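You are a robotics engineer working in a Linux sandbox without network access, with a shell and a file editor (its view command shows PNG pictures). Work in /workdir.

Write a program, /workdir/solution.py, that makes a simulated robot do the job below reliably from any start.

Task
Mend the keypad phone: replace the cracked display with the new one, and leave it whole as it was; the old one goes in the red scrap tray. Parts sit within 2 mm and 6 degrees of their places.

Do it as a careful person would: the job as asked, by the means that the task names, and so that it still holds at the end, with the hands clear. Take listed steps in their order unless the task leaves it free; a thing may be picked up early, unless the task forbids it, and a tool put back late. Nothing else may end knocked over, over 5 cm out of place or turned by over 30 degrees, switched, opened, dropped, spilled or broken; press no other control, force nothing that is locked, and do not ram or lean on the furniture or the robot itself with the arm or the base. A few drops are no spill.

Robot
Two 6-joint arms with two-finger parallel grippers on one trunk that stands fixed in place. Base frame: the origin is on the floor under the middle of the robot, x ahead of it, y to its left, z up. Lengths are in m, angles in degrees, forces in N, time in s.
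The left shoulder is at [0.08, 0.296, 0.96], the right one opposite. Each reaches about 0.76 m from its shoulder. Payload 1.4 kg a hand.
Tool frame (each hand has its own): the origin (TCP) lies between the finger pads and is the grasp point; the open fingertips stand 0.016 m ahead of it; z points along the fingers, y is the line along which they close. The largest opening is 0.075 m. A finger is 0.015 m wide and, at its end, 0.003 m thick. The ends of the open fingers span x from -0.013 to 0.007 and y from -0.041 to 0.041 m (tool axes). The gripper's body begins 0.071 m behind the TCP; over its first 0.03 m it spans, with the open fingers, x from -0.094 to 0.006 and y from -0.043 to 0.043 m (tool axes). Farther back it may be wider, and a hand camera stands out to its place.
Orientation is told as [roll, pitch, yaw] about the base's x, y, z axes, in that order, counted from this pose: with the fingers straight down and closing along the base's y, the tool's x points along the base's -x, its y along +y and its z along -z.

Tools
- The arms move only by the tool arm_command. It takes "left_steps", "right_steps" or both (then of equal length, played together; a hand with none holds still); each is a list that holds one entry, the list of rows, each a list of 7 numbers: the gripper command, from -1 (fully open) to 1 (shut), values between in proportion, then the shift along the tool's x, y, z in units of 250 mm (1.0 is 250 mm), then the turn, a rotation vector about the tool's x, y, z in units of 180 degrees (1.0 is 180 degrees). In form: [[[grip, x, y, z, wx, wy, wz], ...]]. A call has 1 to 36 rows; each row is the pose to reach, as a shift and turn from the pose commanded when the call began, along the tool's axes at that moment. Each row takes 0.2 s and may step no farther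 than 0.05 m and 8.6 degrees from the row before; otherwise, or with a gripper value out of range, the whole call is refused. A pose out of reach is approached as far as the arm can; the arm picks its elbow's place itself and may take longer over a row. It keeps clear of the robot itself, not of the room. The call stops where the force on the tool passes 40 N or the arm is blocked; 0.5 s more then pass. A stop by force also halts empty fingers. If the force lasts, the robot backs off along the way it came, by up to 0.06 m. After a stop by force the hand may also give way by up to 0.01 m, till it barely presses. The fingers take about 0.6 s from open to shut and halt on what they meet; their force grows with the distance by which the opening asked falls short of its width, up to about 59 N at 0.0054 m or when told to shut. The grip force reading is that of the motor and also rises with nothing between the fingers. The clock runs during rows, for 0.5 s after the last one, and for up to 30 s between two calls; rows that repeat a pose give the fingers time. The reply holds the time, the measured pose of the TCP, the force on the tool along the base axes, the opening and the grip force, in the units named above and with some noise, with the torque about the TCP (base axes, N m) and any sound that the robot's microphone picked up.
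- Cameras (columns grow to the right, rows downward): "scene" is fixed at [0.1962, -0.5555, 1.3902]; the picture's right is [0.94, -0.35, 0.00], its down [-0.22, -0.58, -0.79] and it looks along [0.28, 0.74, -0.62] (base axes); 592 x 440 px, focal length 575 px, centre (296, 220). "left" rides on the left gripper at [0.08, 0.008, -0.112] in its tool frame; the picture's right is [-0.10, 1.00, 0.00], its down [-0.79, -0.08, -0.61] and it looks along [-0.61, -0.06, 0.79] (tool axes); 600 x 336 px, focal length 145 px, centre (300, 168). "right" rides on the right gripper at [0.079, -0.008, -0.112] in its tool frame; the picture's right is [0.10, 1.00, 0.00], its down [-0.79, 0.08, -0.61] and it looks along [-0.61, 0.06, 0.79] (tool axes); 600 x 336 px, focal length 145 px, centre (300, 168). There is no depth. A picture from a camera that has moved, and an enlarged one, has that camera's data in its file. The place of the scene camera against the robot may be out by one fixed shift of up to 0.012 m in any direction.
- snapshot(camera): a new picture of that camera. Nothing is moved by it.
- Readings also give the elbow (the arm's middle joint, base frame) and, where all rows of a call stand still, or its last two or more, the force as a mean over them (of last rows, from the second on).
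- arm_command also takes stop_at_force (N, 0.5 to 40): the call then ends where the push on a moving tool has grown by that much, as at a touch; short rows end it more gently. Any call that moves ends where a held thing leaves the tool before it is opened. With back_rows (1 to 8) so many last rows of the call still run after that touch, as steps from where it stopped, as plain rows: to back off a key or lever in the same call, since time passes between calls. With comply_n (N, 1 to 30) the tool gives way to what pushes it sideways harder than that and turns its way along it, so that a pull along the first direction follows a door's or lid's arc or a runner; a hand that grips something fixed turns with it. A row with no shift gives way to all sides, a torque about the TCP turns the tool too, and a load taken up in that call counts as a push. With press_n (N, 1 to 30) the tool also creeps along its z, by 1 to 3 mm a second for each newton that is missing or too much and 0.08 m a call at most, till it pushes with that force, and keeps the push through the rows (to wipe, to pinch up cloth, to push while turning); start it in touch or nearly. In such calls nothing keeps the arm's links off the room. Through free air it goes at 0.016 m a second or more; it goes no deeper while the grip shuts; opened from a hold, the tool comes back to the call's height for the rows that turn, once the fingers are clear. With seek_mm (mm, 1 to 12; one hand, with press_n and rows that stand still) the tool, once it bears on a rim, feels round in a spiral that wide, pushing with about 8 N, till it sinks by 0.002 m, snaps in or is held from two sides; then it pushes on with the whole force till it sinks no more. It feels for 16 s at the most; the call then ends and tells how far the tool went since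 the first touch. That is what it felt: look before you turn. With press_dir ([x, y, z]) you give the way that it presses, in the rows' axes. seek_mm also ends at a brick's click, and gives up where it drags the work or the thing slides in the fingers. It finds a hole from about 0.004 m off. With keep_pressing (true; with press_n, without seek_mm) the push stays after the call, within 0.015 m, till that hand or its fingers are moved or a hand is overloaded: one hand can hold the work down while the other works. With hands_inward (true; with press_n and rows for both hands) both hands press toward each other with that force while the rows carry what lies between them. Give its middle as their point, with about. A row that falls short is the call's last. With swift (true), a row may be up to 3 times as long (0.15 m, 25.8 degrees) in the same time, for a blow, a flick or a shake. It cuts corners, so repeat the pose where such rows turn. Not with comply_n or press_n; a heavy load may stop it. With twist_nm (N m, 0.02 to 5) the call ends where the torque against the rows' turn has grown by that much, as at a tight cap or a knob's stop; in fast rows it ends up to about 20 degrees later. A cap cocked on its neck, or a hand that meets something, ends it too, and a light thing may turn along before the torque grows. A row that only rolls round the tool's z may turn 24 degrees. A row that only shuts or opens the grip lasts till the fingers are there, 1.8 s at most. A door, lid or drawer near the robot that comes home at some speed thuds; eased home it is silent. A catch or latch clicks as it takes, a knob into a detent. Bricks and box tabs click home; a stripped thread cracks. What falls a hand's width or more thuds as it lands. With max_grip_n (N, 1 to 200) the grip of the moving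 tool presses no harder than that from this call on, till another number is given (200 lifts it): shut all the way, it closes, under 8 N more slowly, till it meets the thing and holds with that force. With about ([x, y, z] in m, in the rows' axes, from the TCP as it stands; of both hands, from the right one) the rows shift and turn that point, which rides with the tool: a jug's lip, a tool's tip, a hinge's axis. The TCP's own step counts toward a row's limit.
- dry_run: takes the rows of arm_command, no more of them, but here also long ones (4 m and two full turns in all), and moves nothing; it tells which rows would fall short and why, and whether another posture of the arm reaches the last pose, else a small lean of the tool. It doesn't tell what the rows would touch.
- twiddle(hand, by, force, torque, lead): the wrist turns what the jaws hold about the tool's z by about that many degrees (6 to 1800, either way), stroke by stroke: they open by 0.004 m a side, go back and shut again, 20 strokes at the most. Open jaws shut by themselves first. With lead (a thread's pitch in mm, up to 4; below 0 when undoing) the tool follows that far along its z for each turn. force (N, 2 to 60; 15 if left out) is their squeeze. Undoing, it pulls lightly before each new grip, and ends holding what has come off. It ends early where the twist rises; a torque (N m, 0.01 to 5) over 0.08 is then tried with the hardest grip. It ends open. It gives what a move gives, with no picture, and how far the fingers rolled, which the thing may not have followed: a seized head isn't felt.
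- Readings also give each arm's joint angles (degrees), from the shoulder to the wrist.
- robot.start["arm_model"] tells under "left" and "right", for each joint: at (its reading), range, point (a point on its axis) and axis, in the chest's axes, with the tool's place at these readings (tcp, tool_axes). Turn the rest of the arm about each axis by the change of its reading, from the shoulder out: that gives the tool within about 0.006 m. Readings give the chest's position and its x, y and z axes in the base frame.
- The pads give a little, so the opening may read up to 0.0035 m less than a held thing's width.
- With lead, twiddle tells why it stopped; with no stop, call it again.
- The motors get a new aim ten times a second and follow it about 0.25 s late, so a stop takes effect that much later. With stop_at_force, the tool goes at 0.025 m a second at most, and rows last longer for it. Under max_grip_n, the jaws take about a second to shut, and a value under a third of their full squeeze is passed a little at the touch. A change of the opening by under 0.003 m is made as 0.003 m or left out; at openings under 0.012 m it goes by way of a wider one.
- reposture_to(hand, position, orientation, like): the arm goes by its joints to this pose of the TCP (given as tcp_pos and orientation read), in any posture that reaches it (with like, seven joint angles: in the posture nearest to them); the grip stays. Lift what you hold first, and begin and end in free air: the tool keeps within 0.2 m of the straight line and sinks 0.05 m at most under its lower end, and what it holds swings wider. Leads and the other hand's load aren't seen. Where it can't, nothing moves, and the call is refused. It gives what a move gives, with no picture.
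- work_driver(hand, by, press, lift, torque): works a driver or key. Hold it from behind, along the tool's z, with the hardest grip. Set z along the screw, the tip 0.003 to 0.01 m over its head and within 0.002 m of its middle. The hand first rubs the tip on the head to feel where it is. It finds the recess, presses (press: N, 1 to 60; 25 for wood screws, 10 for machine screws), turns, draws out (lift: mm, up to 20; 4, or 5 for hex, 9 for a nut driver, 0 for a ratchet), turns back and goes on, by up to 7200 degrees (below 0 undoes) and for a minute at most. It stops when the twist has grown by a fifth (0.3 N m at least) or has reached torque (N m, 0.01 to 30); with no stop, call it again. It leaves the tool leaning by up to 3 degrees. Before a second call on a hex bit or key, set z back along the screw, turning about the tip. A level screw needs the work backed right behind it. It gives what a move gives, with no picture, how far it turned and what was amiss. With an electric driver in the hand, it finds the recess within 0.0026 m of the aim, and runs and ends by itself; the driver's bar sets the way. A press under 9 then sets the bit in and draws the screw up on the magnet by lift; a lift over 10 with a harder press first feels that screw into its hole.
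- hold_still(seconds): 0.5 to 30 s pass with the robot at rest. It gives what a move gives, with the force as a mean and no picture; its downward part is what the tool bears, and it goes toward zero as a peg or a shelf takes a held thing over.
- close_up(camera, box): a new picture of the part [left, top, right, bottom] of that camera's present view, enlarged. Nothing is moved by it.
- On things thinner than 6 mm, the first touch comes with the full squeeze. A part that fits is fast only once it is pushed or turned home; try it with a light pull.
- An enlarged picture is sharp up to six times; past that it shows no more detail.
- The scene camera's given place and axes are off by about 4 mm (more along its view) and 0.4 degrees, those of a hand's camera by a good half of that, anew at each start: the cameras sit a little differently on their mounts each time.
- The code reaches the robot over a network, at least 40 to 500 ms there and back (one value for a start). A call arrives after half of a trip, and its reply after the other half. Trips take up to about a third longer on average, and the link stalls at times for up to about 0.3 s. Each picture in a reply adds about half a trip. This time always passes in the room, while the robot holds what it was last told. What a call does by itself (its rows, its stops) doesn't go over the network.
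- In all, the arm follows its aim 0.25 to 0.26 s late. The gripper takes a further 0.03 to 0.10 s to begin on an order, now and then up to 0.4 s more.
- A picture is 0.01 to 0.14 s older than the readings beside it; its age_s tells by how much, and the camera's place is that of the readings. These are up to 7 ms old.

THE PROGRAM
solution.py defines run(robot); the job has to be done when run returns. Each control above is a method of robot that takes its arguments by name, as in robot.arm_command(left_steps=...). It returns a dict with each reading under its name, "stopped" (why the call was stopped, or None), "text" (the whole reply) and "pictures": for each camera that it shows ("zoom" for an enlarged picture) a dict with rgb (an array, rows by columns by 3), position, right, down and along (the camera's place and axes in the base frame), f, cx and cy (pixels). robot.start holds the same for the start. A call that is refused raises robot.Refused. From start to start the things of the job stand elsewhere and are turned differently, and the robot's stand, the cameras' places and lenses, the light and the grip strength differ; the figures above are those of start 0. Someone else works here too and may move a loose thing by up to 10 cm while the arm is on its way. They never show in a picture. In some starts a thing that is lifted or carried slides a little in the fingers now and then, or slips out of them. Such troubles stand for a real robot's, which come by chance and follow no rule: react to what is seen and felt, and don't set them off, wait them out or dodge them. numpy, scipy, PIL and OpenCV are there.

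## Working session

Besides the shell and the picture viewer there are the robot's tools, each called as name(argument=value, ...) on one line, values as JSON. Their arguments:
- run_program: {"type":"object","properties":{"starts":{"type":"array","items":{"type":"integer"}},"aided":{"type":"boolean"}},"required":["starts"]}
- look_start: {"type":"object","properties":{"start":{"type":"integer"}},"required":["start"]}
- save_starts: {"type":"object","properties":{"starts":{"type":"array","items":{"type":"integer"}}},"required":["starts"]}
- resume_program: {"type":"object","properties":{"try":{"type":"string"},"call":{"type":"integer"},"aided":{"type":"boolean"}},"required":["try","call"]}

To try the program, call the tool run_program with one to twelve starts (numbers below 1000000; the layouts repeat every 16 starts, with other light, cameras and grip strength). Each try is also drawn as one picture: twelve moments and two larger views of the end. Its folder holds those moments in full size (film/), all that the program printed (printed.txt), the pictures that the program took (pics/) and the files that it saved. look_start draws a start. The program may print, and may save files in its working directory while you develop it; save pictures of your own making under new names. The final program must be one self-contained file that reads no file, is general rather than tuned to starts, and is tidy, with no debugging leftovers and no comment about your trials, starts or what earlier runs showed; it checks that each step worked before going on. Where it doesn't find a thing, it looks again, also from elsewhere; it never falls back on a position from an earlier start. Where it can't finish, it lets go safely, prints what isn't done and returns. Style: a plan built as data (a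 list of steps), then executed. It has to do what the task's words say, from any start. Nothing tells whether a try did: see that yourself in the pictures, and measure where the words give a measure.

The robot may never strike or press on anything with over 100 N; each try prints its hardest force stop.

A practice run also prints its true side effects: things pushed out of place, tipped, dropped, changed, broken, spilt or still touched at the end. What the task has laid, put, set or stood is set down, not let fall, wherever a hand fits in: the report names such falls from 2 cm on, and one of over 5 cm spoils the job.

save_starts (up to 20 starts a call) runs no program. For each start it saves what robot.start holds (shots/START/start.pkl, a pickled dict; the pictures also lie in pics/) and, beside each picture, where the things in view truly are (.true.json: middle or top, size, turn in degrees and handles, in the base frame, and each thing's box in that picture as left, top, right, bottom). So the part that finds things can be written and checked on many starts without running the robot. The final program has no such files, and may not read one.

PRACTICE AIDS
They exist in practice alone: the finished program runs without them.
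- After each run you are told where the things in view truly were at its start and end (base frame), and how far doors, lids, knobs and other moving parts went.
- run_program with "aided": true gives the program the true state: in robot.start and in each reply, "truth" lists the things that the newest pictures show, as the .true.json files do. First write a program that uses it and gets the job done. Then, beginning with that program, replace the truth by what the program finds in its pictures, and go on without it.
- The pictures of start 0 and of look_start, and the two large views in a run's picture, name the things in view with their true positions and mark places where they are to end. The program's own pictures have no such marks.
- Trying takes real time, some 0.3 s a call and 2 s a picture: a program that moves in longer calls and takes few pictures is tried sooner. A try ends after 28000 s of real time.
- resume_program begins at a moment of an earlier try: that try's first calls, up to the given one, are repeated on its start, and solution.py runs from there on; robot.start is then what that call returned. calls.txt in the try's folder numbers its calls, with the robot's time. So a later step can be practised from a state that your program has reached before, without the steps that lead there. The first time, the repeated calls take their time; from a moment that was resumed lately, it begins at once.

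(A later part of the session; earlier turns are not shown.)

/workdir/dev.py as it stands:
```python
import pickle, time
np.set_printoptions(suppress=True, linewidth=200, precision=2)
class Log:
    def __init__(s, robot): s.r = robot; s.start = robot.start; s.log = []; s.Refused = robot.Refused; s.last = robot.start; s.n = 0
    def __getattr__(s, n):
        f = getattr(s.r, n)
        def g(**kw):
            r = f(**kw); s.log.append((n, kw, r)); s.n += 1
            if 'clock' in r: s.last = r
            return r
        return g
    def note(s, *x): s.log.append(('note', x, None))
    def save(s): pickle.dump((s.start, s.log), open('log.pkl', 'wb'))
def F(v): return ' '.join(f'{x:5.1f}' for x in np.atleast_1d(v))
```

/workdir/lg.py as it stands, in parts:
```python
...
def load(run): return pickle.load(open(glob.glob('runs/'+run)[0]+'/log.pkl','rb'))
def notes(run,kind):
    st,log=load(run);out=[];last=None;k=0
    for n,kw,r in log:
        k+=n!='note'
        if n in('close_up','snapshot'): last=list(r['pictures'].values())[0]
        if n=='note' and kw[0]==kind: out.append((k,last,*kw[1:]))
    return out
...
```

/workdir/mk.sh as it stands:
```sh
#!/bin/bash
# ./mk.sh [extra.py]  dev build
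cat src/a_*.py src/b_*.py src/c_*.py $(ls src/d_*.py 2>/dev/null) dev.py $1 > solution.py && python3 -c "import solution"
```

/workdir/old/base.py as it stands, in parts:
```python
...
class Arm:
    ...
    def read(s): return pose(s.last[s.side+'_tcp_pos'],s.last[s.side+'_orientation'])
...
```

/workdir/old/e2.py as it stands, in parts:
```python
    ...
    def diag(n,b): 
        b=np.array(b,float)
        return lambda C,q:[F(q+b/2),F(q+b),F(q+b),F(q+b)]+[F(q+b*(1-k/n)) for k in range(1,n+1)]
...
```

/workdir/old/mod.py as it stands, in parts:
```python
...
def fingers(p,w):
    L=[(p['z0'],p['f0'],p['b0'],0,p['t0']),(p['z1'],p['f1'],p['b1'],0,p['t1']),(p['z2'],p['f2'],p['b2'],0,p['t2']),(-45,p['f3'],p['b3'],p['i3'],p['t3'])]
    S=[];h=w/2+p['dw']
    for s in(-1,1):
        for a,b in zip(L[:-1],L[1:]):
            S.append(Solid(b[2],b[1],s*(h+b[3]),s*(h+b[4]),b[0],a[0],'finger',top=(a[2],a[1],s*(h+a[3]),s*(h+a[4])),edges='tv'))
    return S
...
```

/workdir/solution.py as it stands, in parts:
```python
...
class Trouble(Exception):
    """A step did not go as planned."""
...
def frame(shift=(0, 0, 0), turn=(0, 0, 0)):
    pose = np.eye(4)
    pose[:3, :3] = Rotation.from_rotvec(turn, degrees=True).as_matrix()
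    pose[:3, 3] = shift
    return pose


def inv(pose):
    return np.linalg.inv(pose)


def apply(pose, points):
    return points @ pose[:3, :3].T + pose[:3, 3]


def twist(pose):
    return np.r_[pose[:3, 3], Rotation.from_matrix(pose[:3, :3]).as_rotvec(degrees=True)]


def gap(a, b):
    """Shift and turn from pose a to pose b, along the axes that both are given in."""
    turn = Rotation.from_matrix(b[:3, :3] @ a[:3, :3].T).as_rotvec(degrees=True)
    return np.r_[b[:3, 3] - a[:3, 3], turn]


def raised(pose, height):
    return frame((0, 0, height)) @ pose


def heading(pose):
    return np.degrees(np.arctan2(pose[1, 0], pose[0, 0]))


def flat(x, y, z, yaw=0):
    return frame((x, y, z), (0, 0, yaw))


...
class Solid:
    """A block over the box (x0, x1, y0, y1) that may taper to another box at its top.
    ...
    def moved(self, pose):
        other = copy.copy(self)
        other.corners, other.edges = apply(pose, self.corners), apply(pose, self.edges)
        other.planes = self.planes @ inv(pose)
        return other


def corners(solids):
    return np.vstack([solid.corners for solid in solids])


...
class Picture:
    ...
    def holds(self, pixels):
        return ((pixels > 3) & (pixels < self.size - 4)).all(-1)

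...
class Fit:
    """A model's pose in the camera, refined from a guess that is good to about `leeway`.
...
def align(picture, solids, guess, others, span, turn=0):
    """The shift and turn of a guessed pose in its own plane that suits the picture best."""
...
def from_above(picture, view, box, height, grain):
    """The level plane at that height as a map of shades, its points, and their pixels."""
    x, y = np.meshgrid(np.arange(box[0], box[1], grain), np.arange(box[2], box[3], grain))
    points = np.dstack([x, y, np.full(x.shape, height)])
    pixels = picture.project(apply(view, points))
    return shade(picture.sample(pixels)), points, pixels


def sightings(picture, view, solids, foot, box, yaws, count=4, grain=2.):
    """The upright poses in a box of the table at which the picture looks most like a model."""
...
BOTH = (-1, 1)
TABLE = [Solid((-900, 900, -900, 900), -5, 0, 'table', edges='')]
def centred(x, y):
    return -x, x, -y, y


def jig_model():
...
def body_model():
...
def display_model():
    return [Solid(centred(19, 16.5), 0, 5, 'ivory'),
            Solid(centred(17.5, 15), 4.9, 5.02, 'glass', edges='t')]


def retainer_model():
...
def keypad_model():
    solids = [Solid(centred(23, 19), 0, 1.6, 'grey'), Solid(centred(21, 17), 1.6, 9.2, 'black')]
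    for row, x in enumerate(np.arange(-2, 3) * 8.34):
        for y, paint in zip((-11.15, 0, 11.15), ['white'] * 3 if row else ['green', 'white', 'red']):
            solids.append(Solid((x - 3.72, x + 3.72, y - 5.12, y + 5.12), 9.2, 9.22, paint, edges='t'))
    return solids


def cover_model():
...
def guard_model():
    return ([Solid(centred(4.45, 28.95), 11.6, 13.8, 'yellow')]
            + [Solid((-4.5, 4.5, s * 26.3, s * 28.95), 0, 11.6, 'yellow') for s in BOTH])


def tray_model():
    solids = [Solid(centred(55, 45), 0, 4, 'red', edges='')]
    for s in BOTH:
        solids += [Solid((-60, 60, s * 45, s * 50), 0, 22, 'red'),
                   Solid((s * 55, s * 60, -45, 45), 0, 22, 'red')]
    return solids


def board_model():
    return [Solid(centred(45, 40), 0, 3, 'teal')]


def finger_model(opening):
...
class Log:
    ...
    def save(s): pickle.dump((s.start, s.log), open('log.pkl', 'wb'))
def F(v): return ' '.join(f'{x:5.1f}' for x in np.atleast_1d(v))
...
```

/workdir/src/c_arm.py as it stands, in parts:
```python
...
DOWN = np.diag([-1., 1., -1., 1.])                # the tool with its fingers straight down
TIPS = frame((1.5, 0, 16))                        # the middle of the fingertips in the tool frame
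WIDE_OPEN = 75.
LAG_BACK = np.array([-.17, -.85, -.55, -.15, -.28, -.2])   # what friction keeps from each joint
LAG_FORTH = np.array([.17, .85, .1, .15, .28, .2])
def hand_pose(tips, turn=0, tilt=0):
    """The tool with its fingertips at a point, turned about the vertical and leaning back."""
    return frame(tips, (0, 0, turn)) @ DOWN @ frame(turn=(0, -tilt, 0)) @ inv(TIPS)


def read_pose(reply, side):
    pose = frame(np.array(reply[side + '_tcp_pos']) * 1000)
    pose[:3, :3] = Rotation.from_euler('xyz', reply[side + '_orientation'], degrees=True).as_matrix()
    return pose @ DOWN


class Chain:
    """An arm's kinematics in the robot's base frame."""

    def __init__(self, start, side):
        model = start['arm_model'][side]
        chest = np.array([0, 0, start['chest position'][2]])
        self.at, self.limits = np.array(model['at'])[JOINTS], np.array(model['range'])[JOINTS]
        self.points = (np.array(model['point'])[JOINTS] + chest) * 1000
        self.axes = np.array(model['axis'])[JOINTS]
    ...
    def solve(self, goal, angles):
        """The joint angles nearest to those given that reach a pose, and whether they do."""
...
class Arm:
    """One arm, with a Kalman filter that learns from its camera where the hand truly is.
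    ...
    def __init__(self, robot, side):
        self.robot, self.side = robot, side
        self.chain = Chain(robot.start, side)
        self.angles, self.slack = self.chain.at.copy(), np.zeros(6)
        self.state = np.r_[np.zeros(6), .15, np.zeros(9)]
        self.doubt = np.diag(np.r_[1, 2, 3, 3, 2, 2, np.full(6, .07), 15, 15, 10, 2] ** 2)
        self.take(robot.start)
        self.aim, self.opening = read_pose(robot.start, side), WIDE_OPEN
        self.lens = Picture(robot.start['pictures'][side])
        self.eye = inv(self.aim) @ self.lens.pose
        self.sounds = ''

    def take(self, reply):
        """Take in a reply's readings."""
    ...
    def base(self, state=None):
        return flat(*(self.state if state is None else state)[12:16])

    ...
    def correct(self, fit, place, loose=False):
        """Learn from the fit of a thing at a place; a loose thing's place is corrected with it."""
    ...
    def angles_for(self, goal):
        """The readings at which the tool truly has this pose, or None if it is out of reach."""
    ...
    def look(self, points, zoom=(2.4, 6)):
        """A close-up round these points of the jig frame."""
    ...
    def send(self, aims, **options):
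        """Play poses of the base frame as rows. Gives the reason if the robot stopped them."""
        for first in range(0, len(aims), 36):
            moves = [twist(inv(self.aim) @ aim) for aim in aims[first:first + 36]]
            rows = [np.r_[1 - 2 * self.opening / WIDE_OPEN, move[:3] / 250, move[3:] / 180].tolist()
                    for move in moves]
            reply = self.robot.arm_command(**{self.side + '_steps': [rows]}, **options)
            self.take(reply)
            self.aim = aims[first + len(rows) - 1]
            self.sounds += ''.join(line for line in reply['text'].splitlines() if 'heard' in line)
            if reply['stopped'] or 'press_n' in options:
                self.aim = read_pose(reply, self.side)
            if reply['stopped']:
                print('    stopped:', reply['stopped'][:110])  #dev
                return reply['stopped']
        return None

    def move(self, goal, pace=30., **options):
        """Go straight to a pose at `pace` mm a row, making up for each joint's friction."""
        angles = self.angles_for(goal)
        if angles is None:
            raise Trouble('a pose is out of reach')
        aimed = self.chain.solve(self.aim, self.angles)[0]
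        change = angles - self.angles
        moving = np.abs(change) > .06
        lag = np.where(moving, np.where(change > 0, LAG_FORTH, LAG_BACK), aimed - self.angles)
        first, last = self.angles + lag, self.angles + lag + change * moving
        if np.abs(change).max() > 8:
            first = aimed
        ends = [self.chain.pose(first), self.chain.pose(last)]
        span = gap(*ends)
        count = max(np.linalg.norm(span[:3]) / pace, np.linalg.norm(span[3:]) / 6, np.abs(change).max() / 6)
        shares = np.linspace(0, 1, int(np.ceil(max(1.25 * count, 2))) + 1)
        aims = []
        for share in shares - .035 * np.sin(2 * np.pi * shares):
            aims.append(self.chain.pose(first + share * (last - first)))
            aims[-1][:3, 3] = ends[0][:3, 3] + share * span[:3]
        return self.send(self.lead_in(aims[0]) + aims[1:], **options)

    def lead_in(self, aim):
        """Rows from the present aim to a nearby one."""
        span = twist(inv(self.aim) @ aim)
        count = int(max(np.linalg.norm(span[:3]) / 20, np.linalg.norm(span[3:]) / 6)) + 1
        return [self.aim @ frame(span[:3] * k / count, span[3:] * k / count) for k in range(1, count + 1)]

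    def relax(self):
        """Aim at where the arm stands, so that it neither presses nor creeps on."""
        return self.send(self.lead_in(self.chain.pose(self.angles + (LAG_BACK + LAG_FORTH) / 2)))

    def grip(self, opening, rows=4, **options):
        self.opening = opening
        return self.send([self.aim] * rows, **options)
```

View /workdir/m.png

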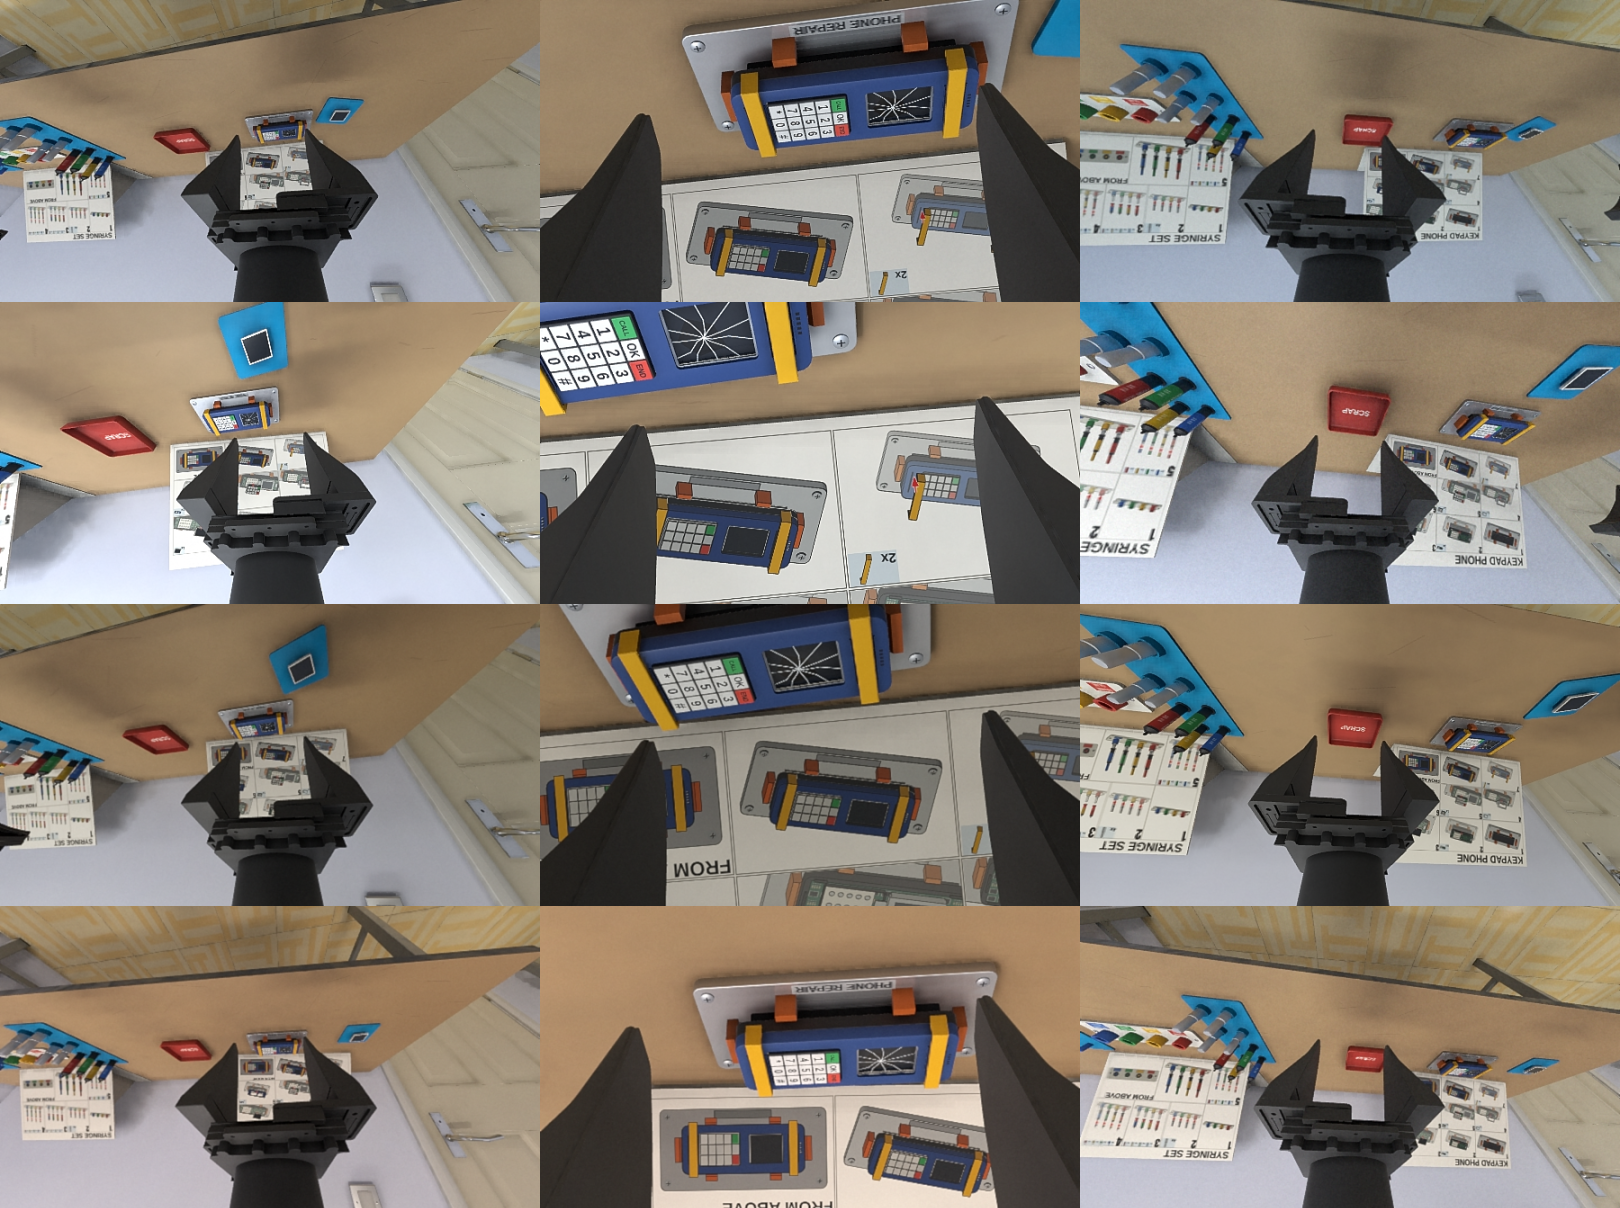

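```bash
cd /workdir && cat > src/d_job.py <<'E'
# ---------------------------------------------------------------- the workbench

TABLE_HEIGHTS = (740, 700, 780)     # where the table top is looked for, in the base frame
CLEAR = 52                          # above this height nothing on the bench is in the way


class Thing:
    """A thing on the bench. Its origin is in the middle of its underside.

    seat: its place in the phone; hold: how far above its underside the fingertips take it;
    rim: how far above the seat it meets the phone; snaps: whether it is a push fit;
    rests: the heights at which it may lie; twofold: whether it looks the same turned round.
    """

    def __init__(self, name, solids, seat=None, width=0, hold=0, rim=0, squeeze=30,
                 snaps=False, rests=(0,), twofold=False):
        self.name, self.solids, self.corners = name, solids, corners(solids)
        self.seat = self.pose = None if seat is None else frame(seat)
        self.width, self.hold, self.rim, self.squeeze = width, hold, rim, squeeze
        self.snaps, self.rests, self.twofold = snaps, rests, twofold
        self.opening = min(WIDE_OPEN, width + 18)

    @property
    def seated(self):
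        return self.seat is not None and self.pose is self.seat

    def footprint(self, pose):
        """The box of the table that it and the fingers round it take up."""
        x, y = np.abs(self.corners[:, :2]).max(0)
        if self.width:
            x, y = max(x, 20), self.opening / 2 + 6
        points = apply(pose, np.array([[s * x, t * y, 0] for s in BOTH for t in BOTH]))
        return np.array([points[:, 0].min(), points[:, 0].max(), points[:, 1].min(), points[:, 1].max()])


def make_things():
    guard = dict(width=58, hold=4, rim=11, snaps=True, twofold=True)
    display = dict(seat=(-24, 0, 29), width=33, rim=2, squeeze=20, twofold=True)
    things = [
        Thing('jig', jig_model(), (0, 0, 0)),
        Thing('body', body_model(), (0, 0, 20.6)),
        Thing('cracked display', display_model(), hold=2.8, **display),
        Thing('new display', display_model(), hold=2.3, rests=(13, 0, 3), **display),
        Thing('retainer', retainer_model(), (-24, 0, 29), width=39, hold=2.3, rim=5, snaps=True),
        Thing('keypad', keypad_model(), (25, 0, 30.6), width=34, hold=4, rim=2, squeeze=20),
        Thing('cover', cover_model(), (0, 0, 29), width=52, hold=2.5, rim=4, snaps=True),
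        Thing('top guard', guard_model(), (-53, 0, 26.3), **guard),
        Thing('bottom guard', guard_model(), (53, 0, 26.3), **guard),
        Thing('tray', tray_model(), twofold=True),
        Thing('board', board_model(), twofold=True)]
    things = {thing.name: thing for thing in things}
    things['new display'].pose = None
    return things


def overlap(a, b, margin):
    return a[0] < b[1] + margin and b[0] < a[1] + margin and a[2] < b[3] + margin and b[2] < a[3] + margin


class Bench:
    """What is known of the things on the table, and the skills that change it."""

    def __init__(self, robot):
        self.robot = robot
        self.arms = [Arm(robot, 'left'), Arm(robot, 'right')]
        self.arm = self.arms[0]
        self.things = make_things()
        self.held = None            # the thing in the working hand
        self.grasp = None           # its pose in the tool frame
        self.bare = None            # a map of the free table top
        self.spots = {}             # the place kept on the table for each part

    # ---- looking

    def scene(self, *without):
        """Everything else that the working camera may see."""
        arm, view = self.arm, self.arm.view()
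        scene = [(TABLE, view), (finger_model(arm.width), inv(arm.eye))]
        for thing in self.things.values():
            if thing.pose is not None and thing not in without:
                pose = inv(arm.eye) @ self.grasp if thing is self.held else view @ thing.pose
                scene.append((thing.solids, pose))
        return scene

    def assembly(self, *things):
        return [solid.moved(thing.seat) for thing in things for solid in thing.solids]

    def calibrate(self):
        """Find the camera's place on the hand from the open fingers."""
        arm = self.arm
        picture = arm.look(apply(arm.tool(), np.array([[7, -45, 18], [7, 45, 18], [0, 0, -15]])), (5, 5))
        backdrop = [([Solid(centred(5000, 5000), 1000, 1001, 'table', edges='')], np.eye(4))]
        fit = Fit(picture, finger_model(arm.width), inv(arm.eye), backdrop, (3, 3, 3, .1, .1, .1),
                  reaches=(24, 24, 16, 12, 8, 5, 3, 2))
        self.robot.note('fit', 'fingers', fit, inv(arm.eye))  #dev
        print('  eye', F(twist(inv(fit.pose))), round(fit.quality, 2))  #dev
        if fit.quality > .6:
            arm.eye = inv(fit.pose)
        return fit.quality > .6

    def see_jig(self, picture, span=0):
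        """Correct the working arm by the jig and the phone's body. Tells if they were seen."""
        things = [self.things['jig'], self.things['body']]
        if span:
            things = [thing for thing in self.things.values() if thing.seated]
        solids, others, guess = self.assembly(*things), self.scene(*things), self.arm.view()
        if span:
            guess = align(picture, solids, guess, others, span, 6)
            fit = Fit(picture, solids, guess, others, (20, 20, 20, 5, 5, 5), (12, 12, 8, 8, 5, 3, 2, 2))
        else:
            fit = Fit(picture, solids, guess, others, (3, 3, 3, 1.5, 1.5, 1.5))
        self.robot.note('fit', 'jig', fit, self.arm.view())  #dev
        self.quality = fit.quality  #dev
        seen = fit.quality > .55 and fit.count > 60
        if seen:
            self.arm.correct(fit, np.eye(4))
        return seen or (not span and self.see_jig(picture, 15))

    def see_loose(self, thing, guess, span, turn):
        """Look for a thing near a guessed pose. If it is there, note where."""
        arm = self.arm
        margin = np.array([[s * span, t * span, 0] for s in BOTH for t in BOTH])
        picture = arm.look(apply(guess, (thing.corners + margin[:, None]).reshape(-1, 3)))
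        others = self.scene(thing)
        pose = align(picture, thing.solids, arm.view() @ guess, others, span, turn)
        fit = Fit(picture, thing.solids, pose, others, (5, 5, 4, 1.5, 1.5, 5), (12, 8, 5, 3, 2, 2))
        self.robot.note('fit', 'loose ' + thing.name, fit, arm.view() @ guess)  #dev
        found = inv(arm.view()) @ fit.pose
        self.quality = fit.quality  #dev
        if fit.quality < .6 or fit.count < 40 or found[2, 2] < .99 or abs(gap(guess, found)[2]) > 8:
            print('    not seen', thing.name, round(fit.quality, 2), fit.count, F(gap(guess, found)))  #dev
            return False
        thing.pose = arm.correct(fit, flat(*found[:2, 3], guess[2, 3], heading(found)), loose=True)
        return True

    def see_held(self, picture):
        """Follow the held thing in the fingers."""
        arm, thing = self.arm, self.held
        guess, others = inv(arm.eye) @ self.grasp, self.scene(thing)
        fit = Fit(picture, thing.solids, guess, others, (1.5, .4, 1.5, .4, 2, .4))
        self.robot.note('fit', 'held ' + thing.name, fit, guess)  #dev
        self.hquality = fit.quality  #dev
        if fit.quality > .45:
            self.grasp = arm.eye @ fit.pose
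        thing.pose = arm.tool() @ self.grasp
        return fit.quality > .45

    def watch_seat(self, thing):
        """One look at a part's seat, for the arm's true place and for what it holds."""
        picture = self.arm.look(apply(thing.seat, thing.corners), (2.6, 3.2))
        if not self.see_jig(picture):
            print('    jig not seen', round(self.quality, 2))  #dev
        if self.held and not self.see_held(picture):
            print('    held not seen', round(self.hquality, 2))  #dev
        return picture

    def gaze_at(self, point, distance, aside=0):
        """Bring the camera to look at a point from the arm's side of it."""
        arm = self.arm
        out = point[:2] - apply(arm.base(), arm.chain.points[0])[:2]
        turn = np.degrees(np.arctan2(out[1], out[0])) + aside
        for tilt in range(0, 50, 5):
            pose = hand_pose((0, 0, 0), turn, tilt)
            ray = frame(turn=(0, 0, turn))[:3, :3] @ [np.sin(np.radians(tilt + 15)), 0, -np.cos(np.radians(tilt + 15))]
            pose[:3, 3] += point - distance * ray - (pose @ arm.eye)[:3, 3]
            angles = arm.angles_for(pose)
            if angles is not None and angles[2] > 50:
                self.travel(pose, WIDE_OPEN)
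                return True
        return False

    def snapshot(self):
        return Picture(self.robot.snapshot(camera=self.arm.side)['pictures'][self.arm.side])

    def find_jig(self):
        """Search the table for the phone, and move the frame of both arms to its jig."""
        arm = self.arm
        phone = self.assembly(*[thing for thing in self.things.values() if thing.seated])
        for x, y in ((430, 100), (480, -80), (480, 280), (330, 100)):
            if not self.gaze_at(np.array([x, y, TABLE_HEIGHTS[0]]), 340):
                continue
            picture, start = self.snapshot(), copy.deepcopy((arm.state, arm.doubt))
            for height in TABLE_HEIGHTS:
                for pose in sightings(picture, arm.view(), phone, height, (200, 700, y - 300, y + 300),
                                      range(0, 360, 15), count=3, grain=3):
                    arm.state[12:16] = np.r_[inv(pose)[:3, 3], heading(inv(pose))]
                    arm.doubt[12:16, 12:16] = np.diag([100, 100, 10, 10]) ** 2
                    if self.see_jig(arm.look(1.2 * corners(phone)), 20) and self.quality > .7:
                        return
                    arm.state, arm.doubt = copy.deepcopy(start)
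        raise Trouble('the phone was not found')

    def take_bearings(self):
        """Calibrate the working arm's camera and place by a look at the jig."""
        calibrated = self.arm.calibrated
        for aside in (0, 30, -30):
            if self.gaze_at(np.array([0, -40 * (aside != 0), 30]), 230, aside):
                calibrated = self.arm.calibrated = calibrated or self.calibrate()
                picture = self.arm.look(1.2 * self.things['jig'].corners)
                if self.see_jig(picture, 30) and self.see_jig(picture) and calibrated:
                    return
        raise Trouble('the hand camera could not make out the jig')

    def search(self, thing, around, radius):
        """Look for a loose thing round a point, from several sides if need be."""
        before, thing.pose = thing.pose, None
        ahead = 0 if before is None else heading(before)
        box = np.repeat(around[:2], 2) + radius * np.array([-1, 1, -1, 1])
        twins = [other.pose for other in self.things.values()
                 if other.pose is not None and other.width == thing.width > 0]
        for aside, distance in ((0, 300), (40, 260), (-40, 260), (0, 380)):
            if not self.gaze_at(np.r_[around[:2], 0], distance, aside):
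                continue
            self.see_jig(self.arm.look(self.things['jig'].corners))
            picture = self.arm.look(np.array([[x, y, 0] for x in box[:2] for y in box[2:]]), (1, 3))
            yaws = ahead + (np.arange(-80, 91, 10) if thing.twofold else np.arange(-170, 181, 10))
            for rest in thing.rests:
                for pose in sightings(picture, self.arm.view(), thing.solids, rest, box, yaws, 3):
                    if all(np.linalg.norm(gap(pose, twin)[:2]) > 12 for twin in twins):
                        if self.see_loose(thing, pose, 10, 10):
                            print('  found', thing.name, F(twist(thing.pose)), round(self.quality, 2))  #dev
                            return
        thing.pose = before
        raise Trouble('the %s was not found' % thing.name)

    def map_table(self):
        """Note which of the table round the jig is bare."""
        self.gaze_at(np.array([0, -50, 0]), 360)
        self.see_jig(self.arm.look(self.things['jig'].corners))
        picture = self.snapshot()
        image, points, pixels = from_above(picture, self.arm.view(), (-330, 330, -260, 60), 0, 3)
        seen = picture.holds(pixels)
        near = seen & (np.abs(points[..., 0]) < 200) & (points[..., 1] > -150)
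        off = np.abs(image - np.median(image[near], axis=0))
        alike = seen & (off[..., 0] < .7) & (np.hypot(off[..., 1], off[..., 2]) < .14)
        alike = cv2.morphologyEx(alike.astype(np.uint8), cv2.MORPH_OPEN, np.ones((3, 3)))
        labels = cv2.connectedComponents(alike, connectivity=4)[1]
        main = np.bincount(labels[near & (labels > 0)]).argmax()
        self.blocked = points[labels != main][:, :2]
        self.robot.note('map', labels == main, points)  #dev

    # ---- planning

    def grasps(self, thing):
        """The ways to hold a part: (arm, tool pose in the part's frame, cost)."""
        for tilt in sorted(range(-30, 31, 5), key=abs):
            lean = np.radians(tilt)
            depth = thing.corners[:, 2].max() - thing.hold
            tips = np.array([np.tan(lean) * depth / 2, 0, thing.hold + 5.5 * abs(np.sin(lean))])
            for arm in self.arms:
                for turn in (0, 180):
                    cost = abs(tilt) * (.5 if depth > 8 else 1) + 3 * (arm is not self.arm)
                    yield arm, flat(0, 0, 0, turn) @ hand_pose(tips, 0, tilt), cost

    def strain(self, arm, tool):
        """How ill an arm takes a pose and the way up from it; infinite if it cannot."""
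        postures = [arm.angles_for(raised(tool, height)) for height in (-8, 60)]
        if any(angles is None or abs(angles[5]) > 110 or angles[2] < 42 for angles in postures):
            return np.inf
        return .4 * max(0, 62 - min(angles[2] for angles in postures))

    def best_grasp(self, thing, *poses):
        """The easiest way to hold a part at all of these poses: (cost, arm, tool pose)."""
        best = (np.inf, None, None)
        for arm, tool, cost in self.grasps(thing):
            for pose in poses:
                if cost < best[0]:
                    cost += self.strain(arm, pose @ tool)
            if cost < best[0]:
                best = (cost, arm, tool)
        return best

    def free_spots(self, thing, near):
        """Level poses on the bare table with room for a part and the fingers, nearest first."""
        taken = [other.footprint(other.pose) for other in self.things.values()
                 if other is not thing and other.pose is not None]
        taken += [self.things[name].footprint(spot) for name, spot in self.spots.items()
                  if name != thing.name]
        points = [(x, y) for x in range(-270, 271, 10) for y in range(-190, 1, 10)]
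        for x, y in sorted(points, key=lambda point: np.linalg.norm(point - near[:2])):
            box = thing.footprint(flat(x, y, 0))
            inside = (self.blocked > box[::2]) & (self.blocked < box[1::2])
            if not any(overlap(box, other, 8) for other in taken) and inside.all(1).sum() < 3:
                yield flat(x, y, 0)

    def keep_spot(self, thing, start, goal=None):
        """Choose a spot for a part, easy to reach from its start and, if given, from its goal."""
        _, arm, tool = self.best_grasp(thing, start)
        near = start[:3, 3] if goal is None else (start[:3, 3] + goal[:3, 3]) / 2
        best = (np.inf, None)
        for spot in self.free_spots(thing, near):
            cost = np.linalg.norm(spot[:2, 3] - near[:2]) / 25
            if cost < best[0]:
                cost += self.strain(arm, spot @ tool)
            if cost < best[0] and goal is not None:
                cost += self.best_grasp(thing, spot, goal)[0]
            if cost < best[0]:
                best = (cost, spot)
        if best[1] is None:
            raise Trouble('there is no room to put the %s down' % thing.name)
        self.spots[thing.name] = best[1]
        print('  spot', thing.name, arm.side, F(best[1][:2, 3]), F(best[0]))  #dev
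        return best[1]

    # ---- moving

    def travel(self, goal, opening=None):
        """Go to a pose, clear of everything on the bench."""
        arm = self.arm
        points = np.array([TIPS[:3, 3]]) if self.held is None else apply(self.grasp, self.held.corners)

        def cleared(pose):
            return raised(pose, max(0, CLEAR - apply(pose, points)[:, 2].min()))

        here = arm.tool()
        way = [cleared(here), cleared(goal), goal]
        for pose, last, pace in zip(way, [here] + way, (15, 30, 15)):
            if np.abs(gap(last, pose)).max() > 3:
                self.checked(arm.move(pose, pace))
            if opening is not None:
                arm.opening = opening

    def checked(self, stopped):
        if self.held is not None and self.arm.width < self.held.width - 4.5:
            thing, self.held = self.held, None
            raise Trouble('the %s slipped out of the fingers' % thing.name)
        if stopped:
            raise Trouble('the arm was stopped')

    def rest(self, arm):
        """Take an arm out of the way, to its own side."""
        if (arm.tool() @ TIPS)[2, 3] < CLEAR + 20:
            arm.move(raised(arm.tool(), 40))
        shoulder = arm.chain.points[0]
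        arm.move(arm.base() @ hand_pose((270, shoulder[1] * 1.2, 930)))

    def use(self, arm):
        if arm is not self.arm:
            self.rest(self.arm)
            if not arm.calibrated:
                arm.state[12:16] = self.arm.state[12:16]
            self.arm = arm
            self.take_bearings()

    def locate(self, thing):
        """Check on a part before it is gripped."""
        if thing.seated:
            self.watch_seat(thing)
        elif not self.see_loose(thing, thing.pose, 8, 5):
            raise Trouble('the %s is not where it was' % thing.name)

    def pick(self, thing, tool):
        """Grip a part and lift it."""
        arm = self.arm
        self.travel(raised(thing.pose @ tool, 45), thing.opening)
        self.locate(thing)
        self.checked(arm.move(raised(thing.pose @ tool, 14), 10))
        self.locate(thing)
        for attempt in range(12):
            self.checked(arm.move(thing.pose @ tool, 3))
            arm.relax()
            self.locate(thing)
            miss = gap(thing.pose @ tool @ TIPS, arm.tool() @ TIPS)
            print('     at', F(miss), round(self.quality, 2))  #dev
            if np.abs(miss[:2]).max() < 2 and abs(miss[2]) < .8 and np.abs(miss[3:]).max() < 2:
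                break
        arm.grip(0, rows=7, max_grip_n=thing.squeeze)
        if not -3.5 < arm.width - thing.width < 1.2:
            arm.grip(thing.opening)
            raise Trouble('the fingers missed the %s' % thing.name)
        seated = thing.seated
        miss = gap(thing.pose @ tool, arm.tool())
        self.held, self.grasp = thing, inv(tool) @ frame(-(inv(thing.pose)[:3, :3] @ miss[:3]) * [1, 0, 1])
        print('   grip', F(arm.width), F(miss))  #dev
        aim, height, arm.sounds = arm.aim, arm.tool()[2, 3], ''
        forces = []  #dev
        for lift in range(6, 85, 5):
            self.checked(arm.send([raised(aim, lift)] * 2))
            forces.append(arm.force[2])  #dev
            if arm.tool()[2, 3] > height + 4:
                break
        print('   pull', F(min(forces)), lift, arm.sounds)  #dev
        self.travel(raised(thing.pose @ tool, CLEAR - thing.pose[2, 3]))
        self.inspect_held()
        if seated:
            self.watch_seat(self.things['body'])
            if self.quality < .7: print('   BODY?', round(self.quality, 2))  #dev

    def inspect_held(self):
        """A close look at the held thing alone."""
        before = self.grasp  #dev
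        picture = self.arm.look(apply(self.arm.tool() @ self.grasp, self.held.corners), (3, 6))
        seen = self.see_held(picture)
        print('   held', F(twist(inv(before) @ self.grasp)), round(self.hquality, 2))  #dev
        return seen

    def let_go(self):
        arm, thing = self.arm, self.held
        arm.relax()
        thing.pose, self.held = arm.tool() @ self.grasp, None
        arm.grip(thing.opening)
        self.checked(arm.move(raised(arm.tool(), 25), 6))

    def set_down(self, place):
        """Lower the held thing till it bears on what is under it, and let it go."""
        arm, thing = self.arm, self.held
        self.travel(raised(place @ inv(self.grasp), CLEAR - place[2, 3]))
        self.inspect_held()
        goal = place @ inv(self.grasp)
        self.checked(arm.move(raised(goal, 12), 10))
        self.checked(arm.move(raised(goal, -2), 3))
        for _ in range(6):
            height = arm.tool()[2, 3]
            self.checked(arm.send([raised(arm.aim, -2), raised(arm.aim, -4)]))
            if height - arm.tool()[2, 3] < 1:
                break
        print('   down', _, F(gap(goal, arm.tool())), F(arm.force))  #dev
        self.let_go()
        thing.pose = flat(*thing.pose[:2, 3], place[2, 3], heading(thing.pose))
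        if not self.see_loose(thing, thing.pose, 8, 5):
            raise Trouble('the %s did not stay where it was put' % thing.name)

    def insert(self):
        """Put the held part into its seat."""
        arm, thing = self.arm, self.held
        self.travel(raised(thing.seat @ inv(self.grasp), CLEAR - thing.seat[2, 3] + 3))
        self.watch_seat(thing)
        for attempt in range(5):
            self.checked(arm.move(raised(thing.seat @ inv(self.grasp), thing.rim + 10), 6))
            self.watch_seat(thing)
            for _ in range(6):
                self.checked(arm.move(raised(thing.seat @ inv(self.grasp), thing.rim + 2), 3))
                self.watch_seat(thing)
                miss = gap(thing.seat, thing.pose)
                print('     hover', F(miss), round(self.quality, 2), round(self.hquality, 2))  #dev
                if np.abs(miss[:2]).max() < 1 and np.abs(miss[3:]).max() < 1:
                    break
            arm.sounds, before = '', self.grasp
            down = (arm.aim[:3, :3].T @ [0, 0, -1]).tolist()
            t0 = self.robot.last['clock']  #dev
            if not arm.send([arm.aim] * 3, press_n=25 if thing.snaps else 6, press_dir=down, seek_mm=3):
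                arm.settle()
            self.watch_seat(thing)
            miss = gap(thing.seat, thing.pose)
            print('   pressed', F(miss), arm.sounds, 'slip', F(twist(inv(before) @ self.grasp)), F(self.robot.last['clock'] - t0))  #dev
            if arm.sounds or (not thing.snaps and np.abs(miss[:3]).max() < 1):
                break
        self.let_go()
        thing.pose = thing.seat
        picture = self.watch_seat(thing)
        fit = Fit(picture, thing.solids, arm.view() @ thing.seat, self.scene(thing), (2, 2, 2, 2, 2, 2))
        self.robot.note('fit', 'seated ' + thing.name, fit, arm.view() @ thing.seat)  #dev
        print('   seated', F(gap(thing.seat, inv(arm.view()) @ fit.pose)), round(fit.quality, 2))  #dev

    def carry(self, thing, goal):
        """Take a part to a pose; if no arm reaches both ends, by way of a spot on the table."""
        if self.best_grasp(thing, thing.pose, goal)[0] > 20:
            self.carry(thing, self.keep_spot(thing, thing.pose, goal))
        cost, arm, tool = self.best_grasp(thing, thing.pose, goal)
        print('  carry', thing.name, arm.side, F(twist(tool @ DOWN)[3:]), F(cost))  #dev
        self.use(arm)
        self.pick(thing, tool)
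        if goal is thing.seat:
            self.insert()
            self.spots.pop(thing.name, None)
        else:
            self.set_down(goal)

    # ---- the steps of the plan

    def survey(self):
        self.rest(self.arms[1])
        self.find_jig()
        self.take_bearings()
        self.arms[1].state[12:16] = self.arm.state[12:16]
        self.search(self.things['new display'], np.array([-170, -40]), 150)
        self.search(self.things['tray'], np.array([280, 0]), 150)
        self.map_table()
        for name in ('cover', 'bottom guard', 'keypad', 'top guard', 'retainer'):
            self.keep_spot(self.things[name], self.things[name].seat)

    def take_off(self, name):
        self.carry(self.things[name], self.spots[name])

    def scrap(self, name):
        tray = self.things['tray']
        self.carry(self.things[name], raised(tray.pose, 4))

    def put_on(self, name):
        self.carry(self.things[name], self.things[name].seat)

    def finish(self):
        self.rest(self.arm)


PLAN = [
    ('survey',),
    ('take_off', 'top guard'),
    ('take_off', 'bottom guard'),
    ('take_off', 'cover'),
    ('take_off', 'keypad'),
    ('take_off', 'retainer'),
    ('scrap', 'cracked display'),
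    ('put_on', 'new display'),
    ('put_on', 'retainer'),
    ('put_on', 'keypad'),
    ('put_on', 'cover'),
    ('put_on', 'top guard'),
    ('put_on', 'bottom guard'),
    ('finish',),
]


def run(robot):
    robot = Log(robot)  #dev
    bench = Bench(robot)
    try:
        for action, *names in PLAN:
            print(action, *names, robot.n, robot.last['clock'], round(time.process_time()))  #dev
            getattr(bench, action)(*names)
    finally:
        robot.save()  #dev
E
python3 - <<'E'
s=open('src/c_arm.py').read()
s=s.replace("        self.sounds = ''\n","        self.calibrated, self.sounds = False, ''\n")
a=s.index("        for first in range(0, len(aims), 36):");
s=s.replace("        for first in range(0, len(aims), 36):","""        aims = [step for a, b in zip([self.aim] + aims, aims) for step in steps_between(a, b)]
        for first in range(0, len(aims), 36):""")
s=s.replace("""            self.take(reply)
            self.aim = aims[first + len(rows) - 1]
            self.sounds += ''.join(line for line in reply['text'].splitlines() if 'heard' in line)
            if reply['stopped'] or 'press_n' in options:
                self.aim = read_pose(reply, self.side)
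            if reply['stopped']:
""","""            before, aimed = self.angles, self.chain.solve(self.aim, self.angles)[0]  #dev
            self.take(reply)
            self.aim = aims[first + len(rows) - 1]
            self.robot.note('send', self.side, before, aimed, self.angles, self.chain.solve(self.aim, self.angles)[0], len(rows), options, self.width, self.force)  #dev
            self.sounds += str(reply.get('heard', ''))
            if reply['stopped']:
                self.aim = read_pose(reply, self.side)
""")
a=s.index("        ends = [self.chain.pose(first)");b=s.index("    def relax(")
s=s[:a]+'''        ends = [self.chain.pose(first), self.chain.pose(last)]
        count = max(np.linalg.norm(gap(*ends)[:3]) / pace, np.abs(change).max() / 6)
        shares = np.linspace(0, 1, int(np.ceil(max(1.25 * count, 2))) + 1)
        aims = []
        for share in shares - .035 * np.sin(2 * np.pi * shares):
            aims.append(self.chain.pose(first + share * (last - first)))
            aims[-1][2, 3] = (1 - share) * ends[0][2, 3] + share * ends[1][2, 3]
        return self.send(aims, **options)

    def settle(self):
        """Drop the push that a press has left on."""
        pose = self.chain.pose(self.angles)
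        orientation = Rotation.from_matrix((pose @ DOWN)[:3, :3]).as_euler('xyz', degrees=True)
        self.take(self.robot.reposture_to(hand=self.side, position=(pose[:3, 3] / 1000).tolist(),
                                          orientation=orientation.tolist(),
                                          like=np.insert(self.angles, 2, 0).tolist()))
        self.aim = pose

'''+s[b:]
s=s.replace("self.send(self.lead_in(self.chain.pose(self.angles + (LAG_BACK + LAG_FORTH) / 2)))","self.send([self.chain.pose(self.angles + (LAG_BACK + LAG_FORTH) / 2)])")
s=s.replace("class Chain:",'''def steps_between(a, b):
    """The way from pose a to pose b in steps that a row may take."""
    span = twist(inv(a) @ b)
    count = int(max(np.linalg.norm(span[:3]) / 45, np.linalg.norm(span[3:]) / 8)) + 1
    return [a @ frame(span[:3] * k / count, span[3:] * k / count) for k in range(1, count + 1)]


class Chain:''')
open('src/c_arm.py','w').write(s)
E
./mk.sh && cat > t_search.py <<'E'
from solution import *
from lg import *
import time
class Rb:
    def note(s,*a): pass
T=make_things();phone=[s.moved(t.seat) for t in T.values() if t.seated for s in t.solids]
for run in sorted(glob.glob('runs/024*')):
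    run=run[5:];st,log=load(run);N=notes(run,'shot');pic=Picture(N[0][1]);view=N[0][2]
    tr={t['name']:t['centre'] for t in st['truth'] if 'centre' in t}
    print(run,tr['keypad phone body'],tr['new display'],tr['red scrap tray']);t0=time.time()
    sightings(pic,view,phone,740,(200,700,-200,400),range(0,360,15),count=2,grain=3);t1=time.time()
    sightings(pic,view,T['new display'].solids,753,(200,650,0,450),range(0,180,10),count=2)
    sightings(pic,view,T['tray'].solids,740,(200,700,-450,0),range(0,180,10),count=1)
print(t1-t0,time.time()-t1)
E
python3 t_search.py | awk '/^024/{printf "\n%s",$0;next}{printf " |%s",substr($0,15)}'
```

```text
024_start16 [0.5, 0.135, 0.766] [0.478, 0.289, 0.755] [0.52, -0.165, 0.751]Traceback (most recent call last):
  File "/workdir/t_search.py", line 11, in <module>
    sightings(pic,view,phone,740,(200,700,-200,400),range(0,360,15),count=2,grain=3);t1=time.time()
    ~~~~~~~~~^^^^^^^^^^^^^^^^^^^^^^^^^^^^^^^^^^^^^^^^^^^^^^^^^^^^^^^^^^^^^^^^^^^^^^^
  File "/workdir/solution.py", line 305, in sightings
    image, points, _ = from_above(picture, view, wider, foot + extent[:, 2].max(), grain)
                       ~~~~~~~~~~^^^^^^^^^^^^^^^^^^^^^^^^^^^^^^^^^^^^^^^^^^^^^^^^^^^^^^^^
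  File "/workdir/solution.py", line 295, in from_above
    pixels = picture.project(apply(view, points))
                             ~~~~~^^^^^^^^^^^^^^
  File "/workdir/solution.py", line 32, in apply
    return points @ pose[:3, :3].T + pose[:3, 3]
                    ~~~~^^^^^^^^
TypeError: string indices must be integers, not 'tuple'
```

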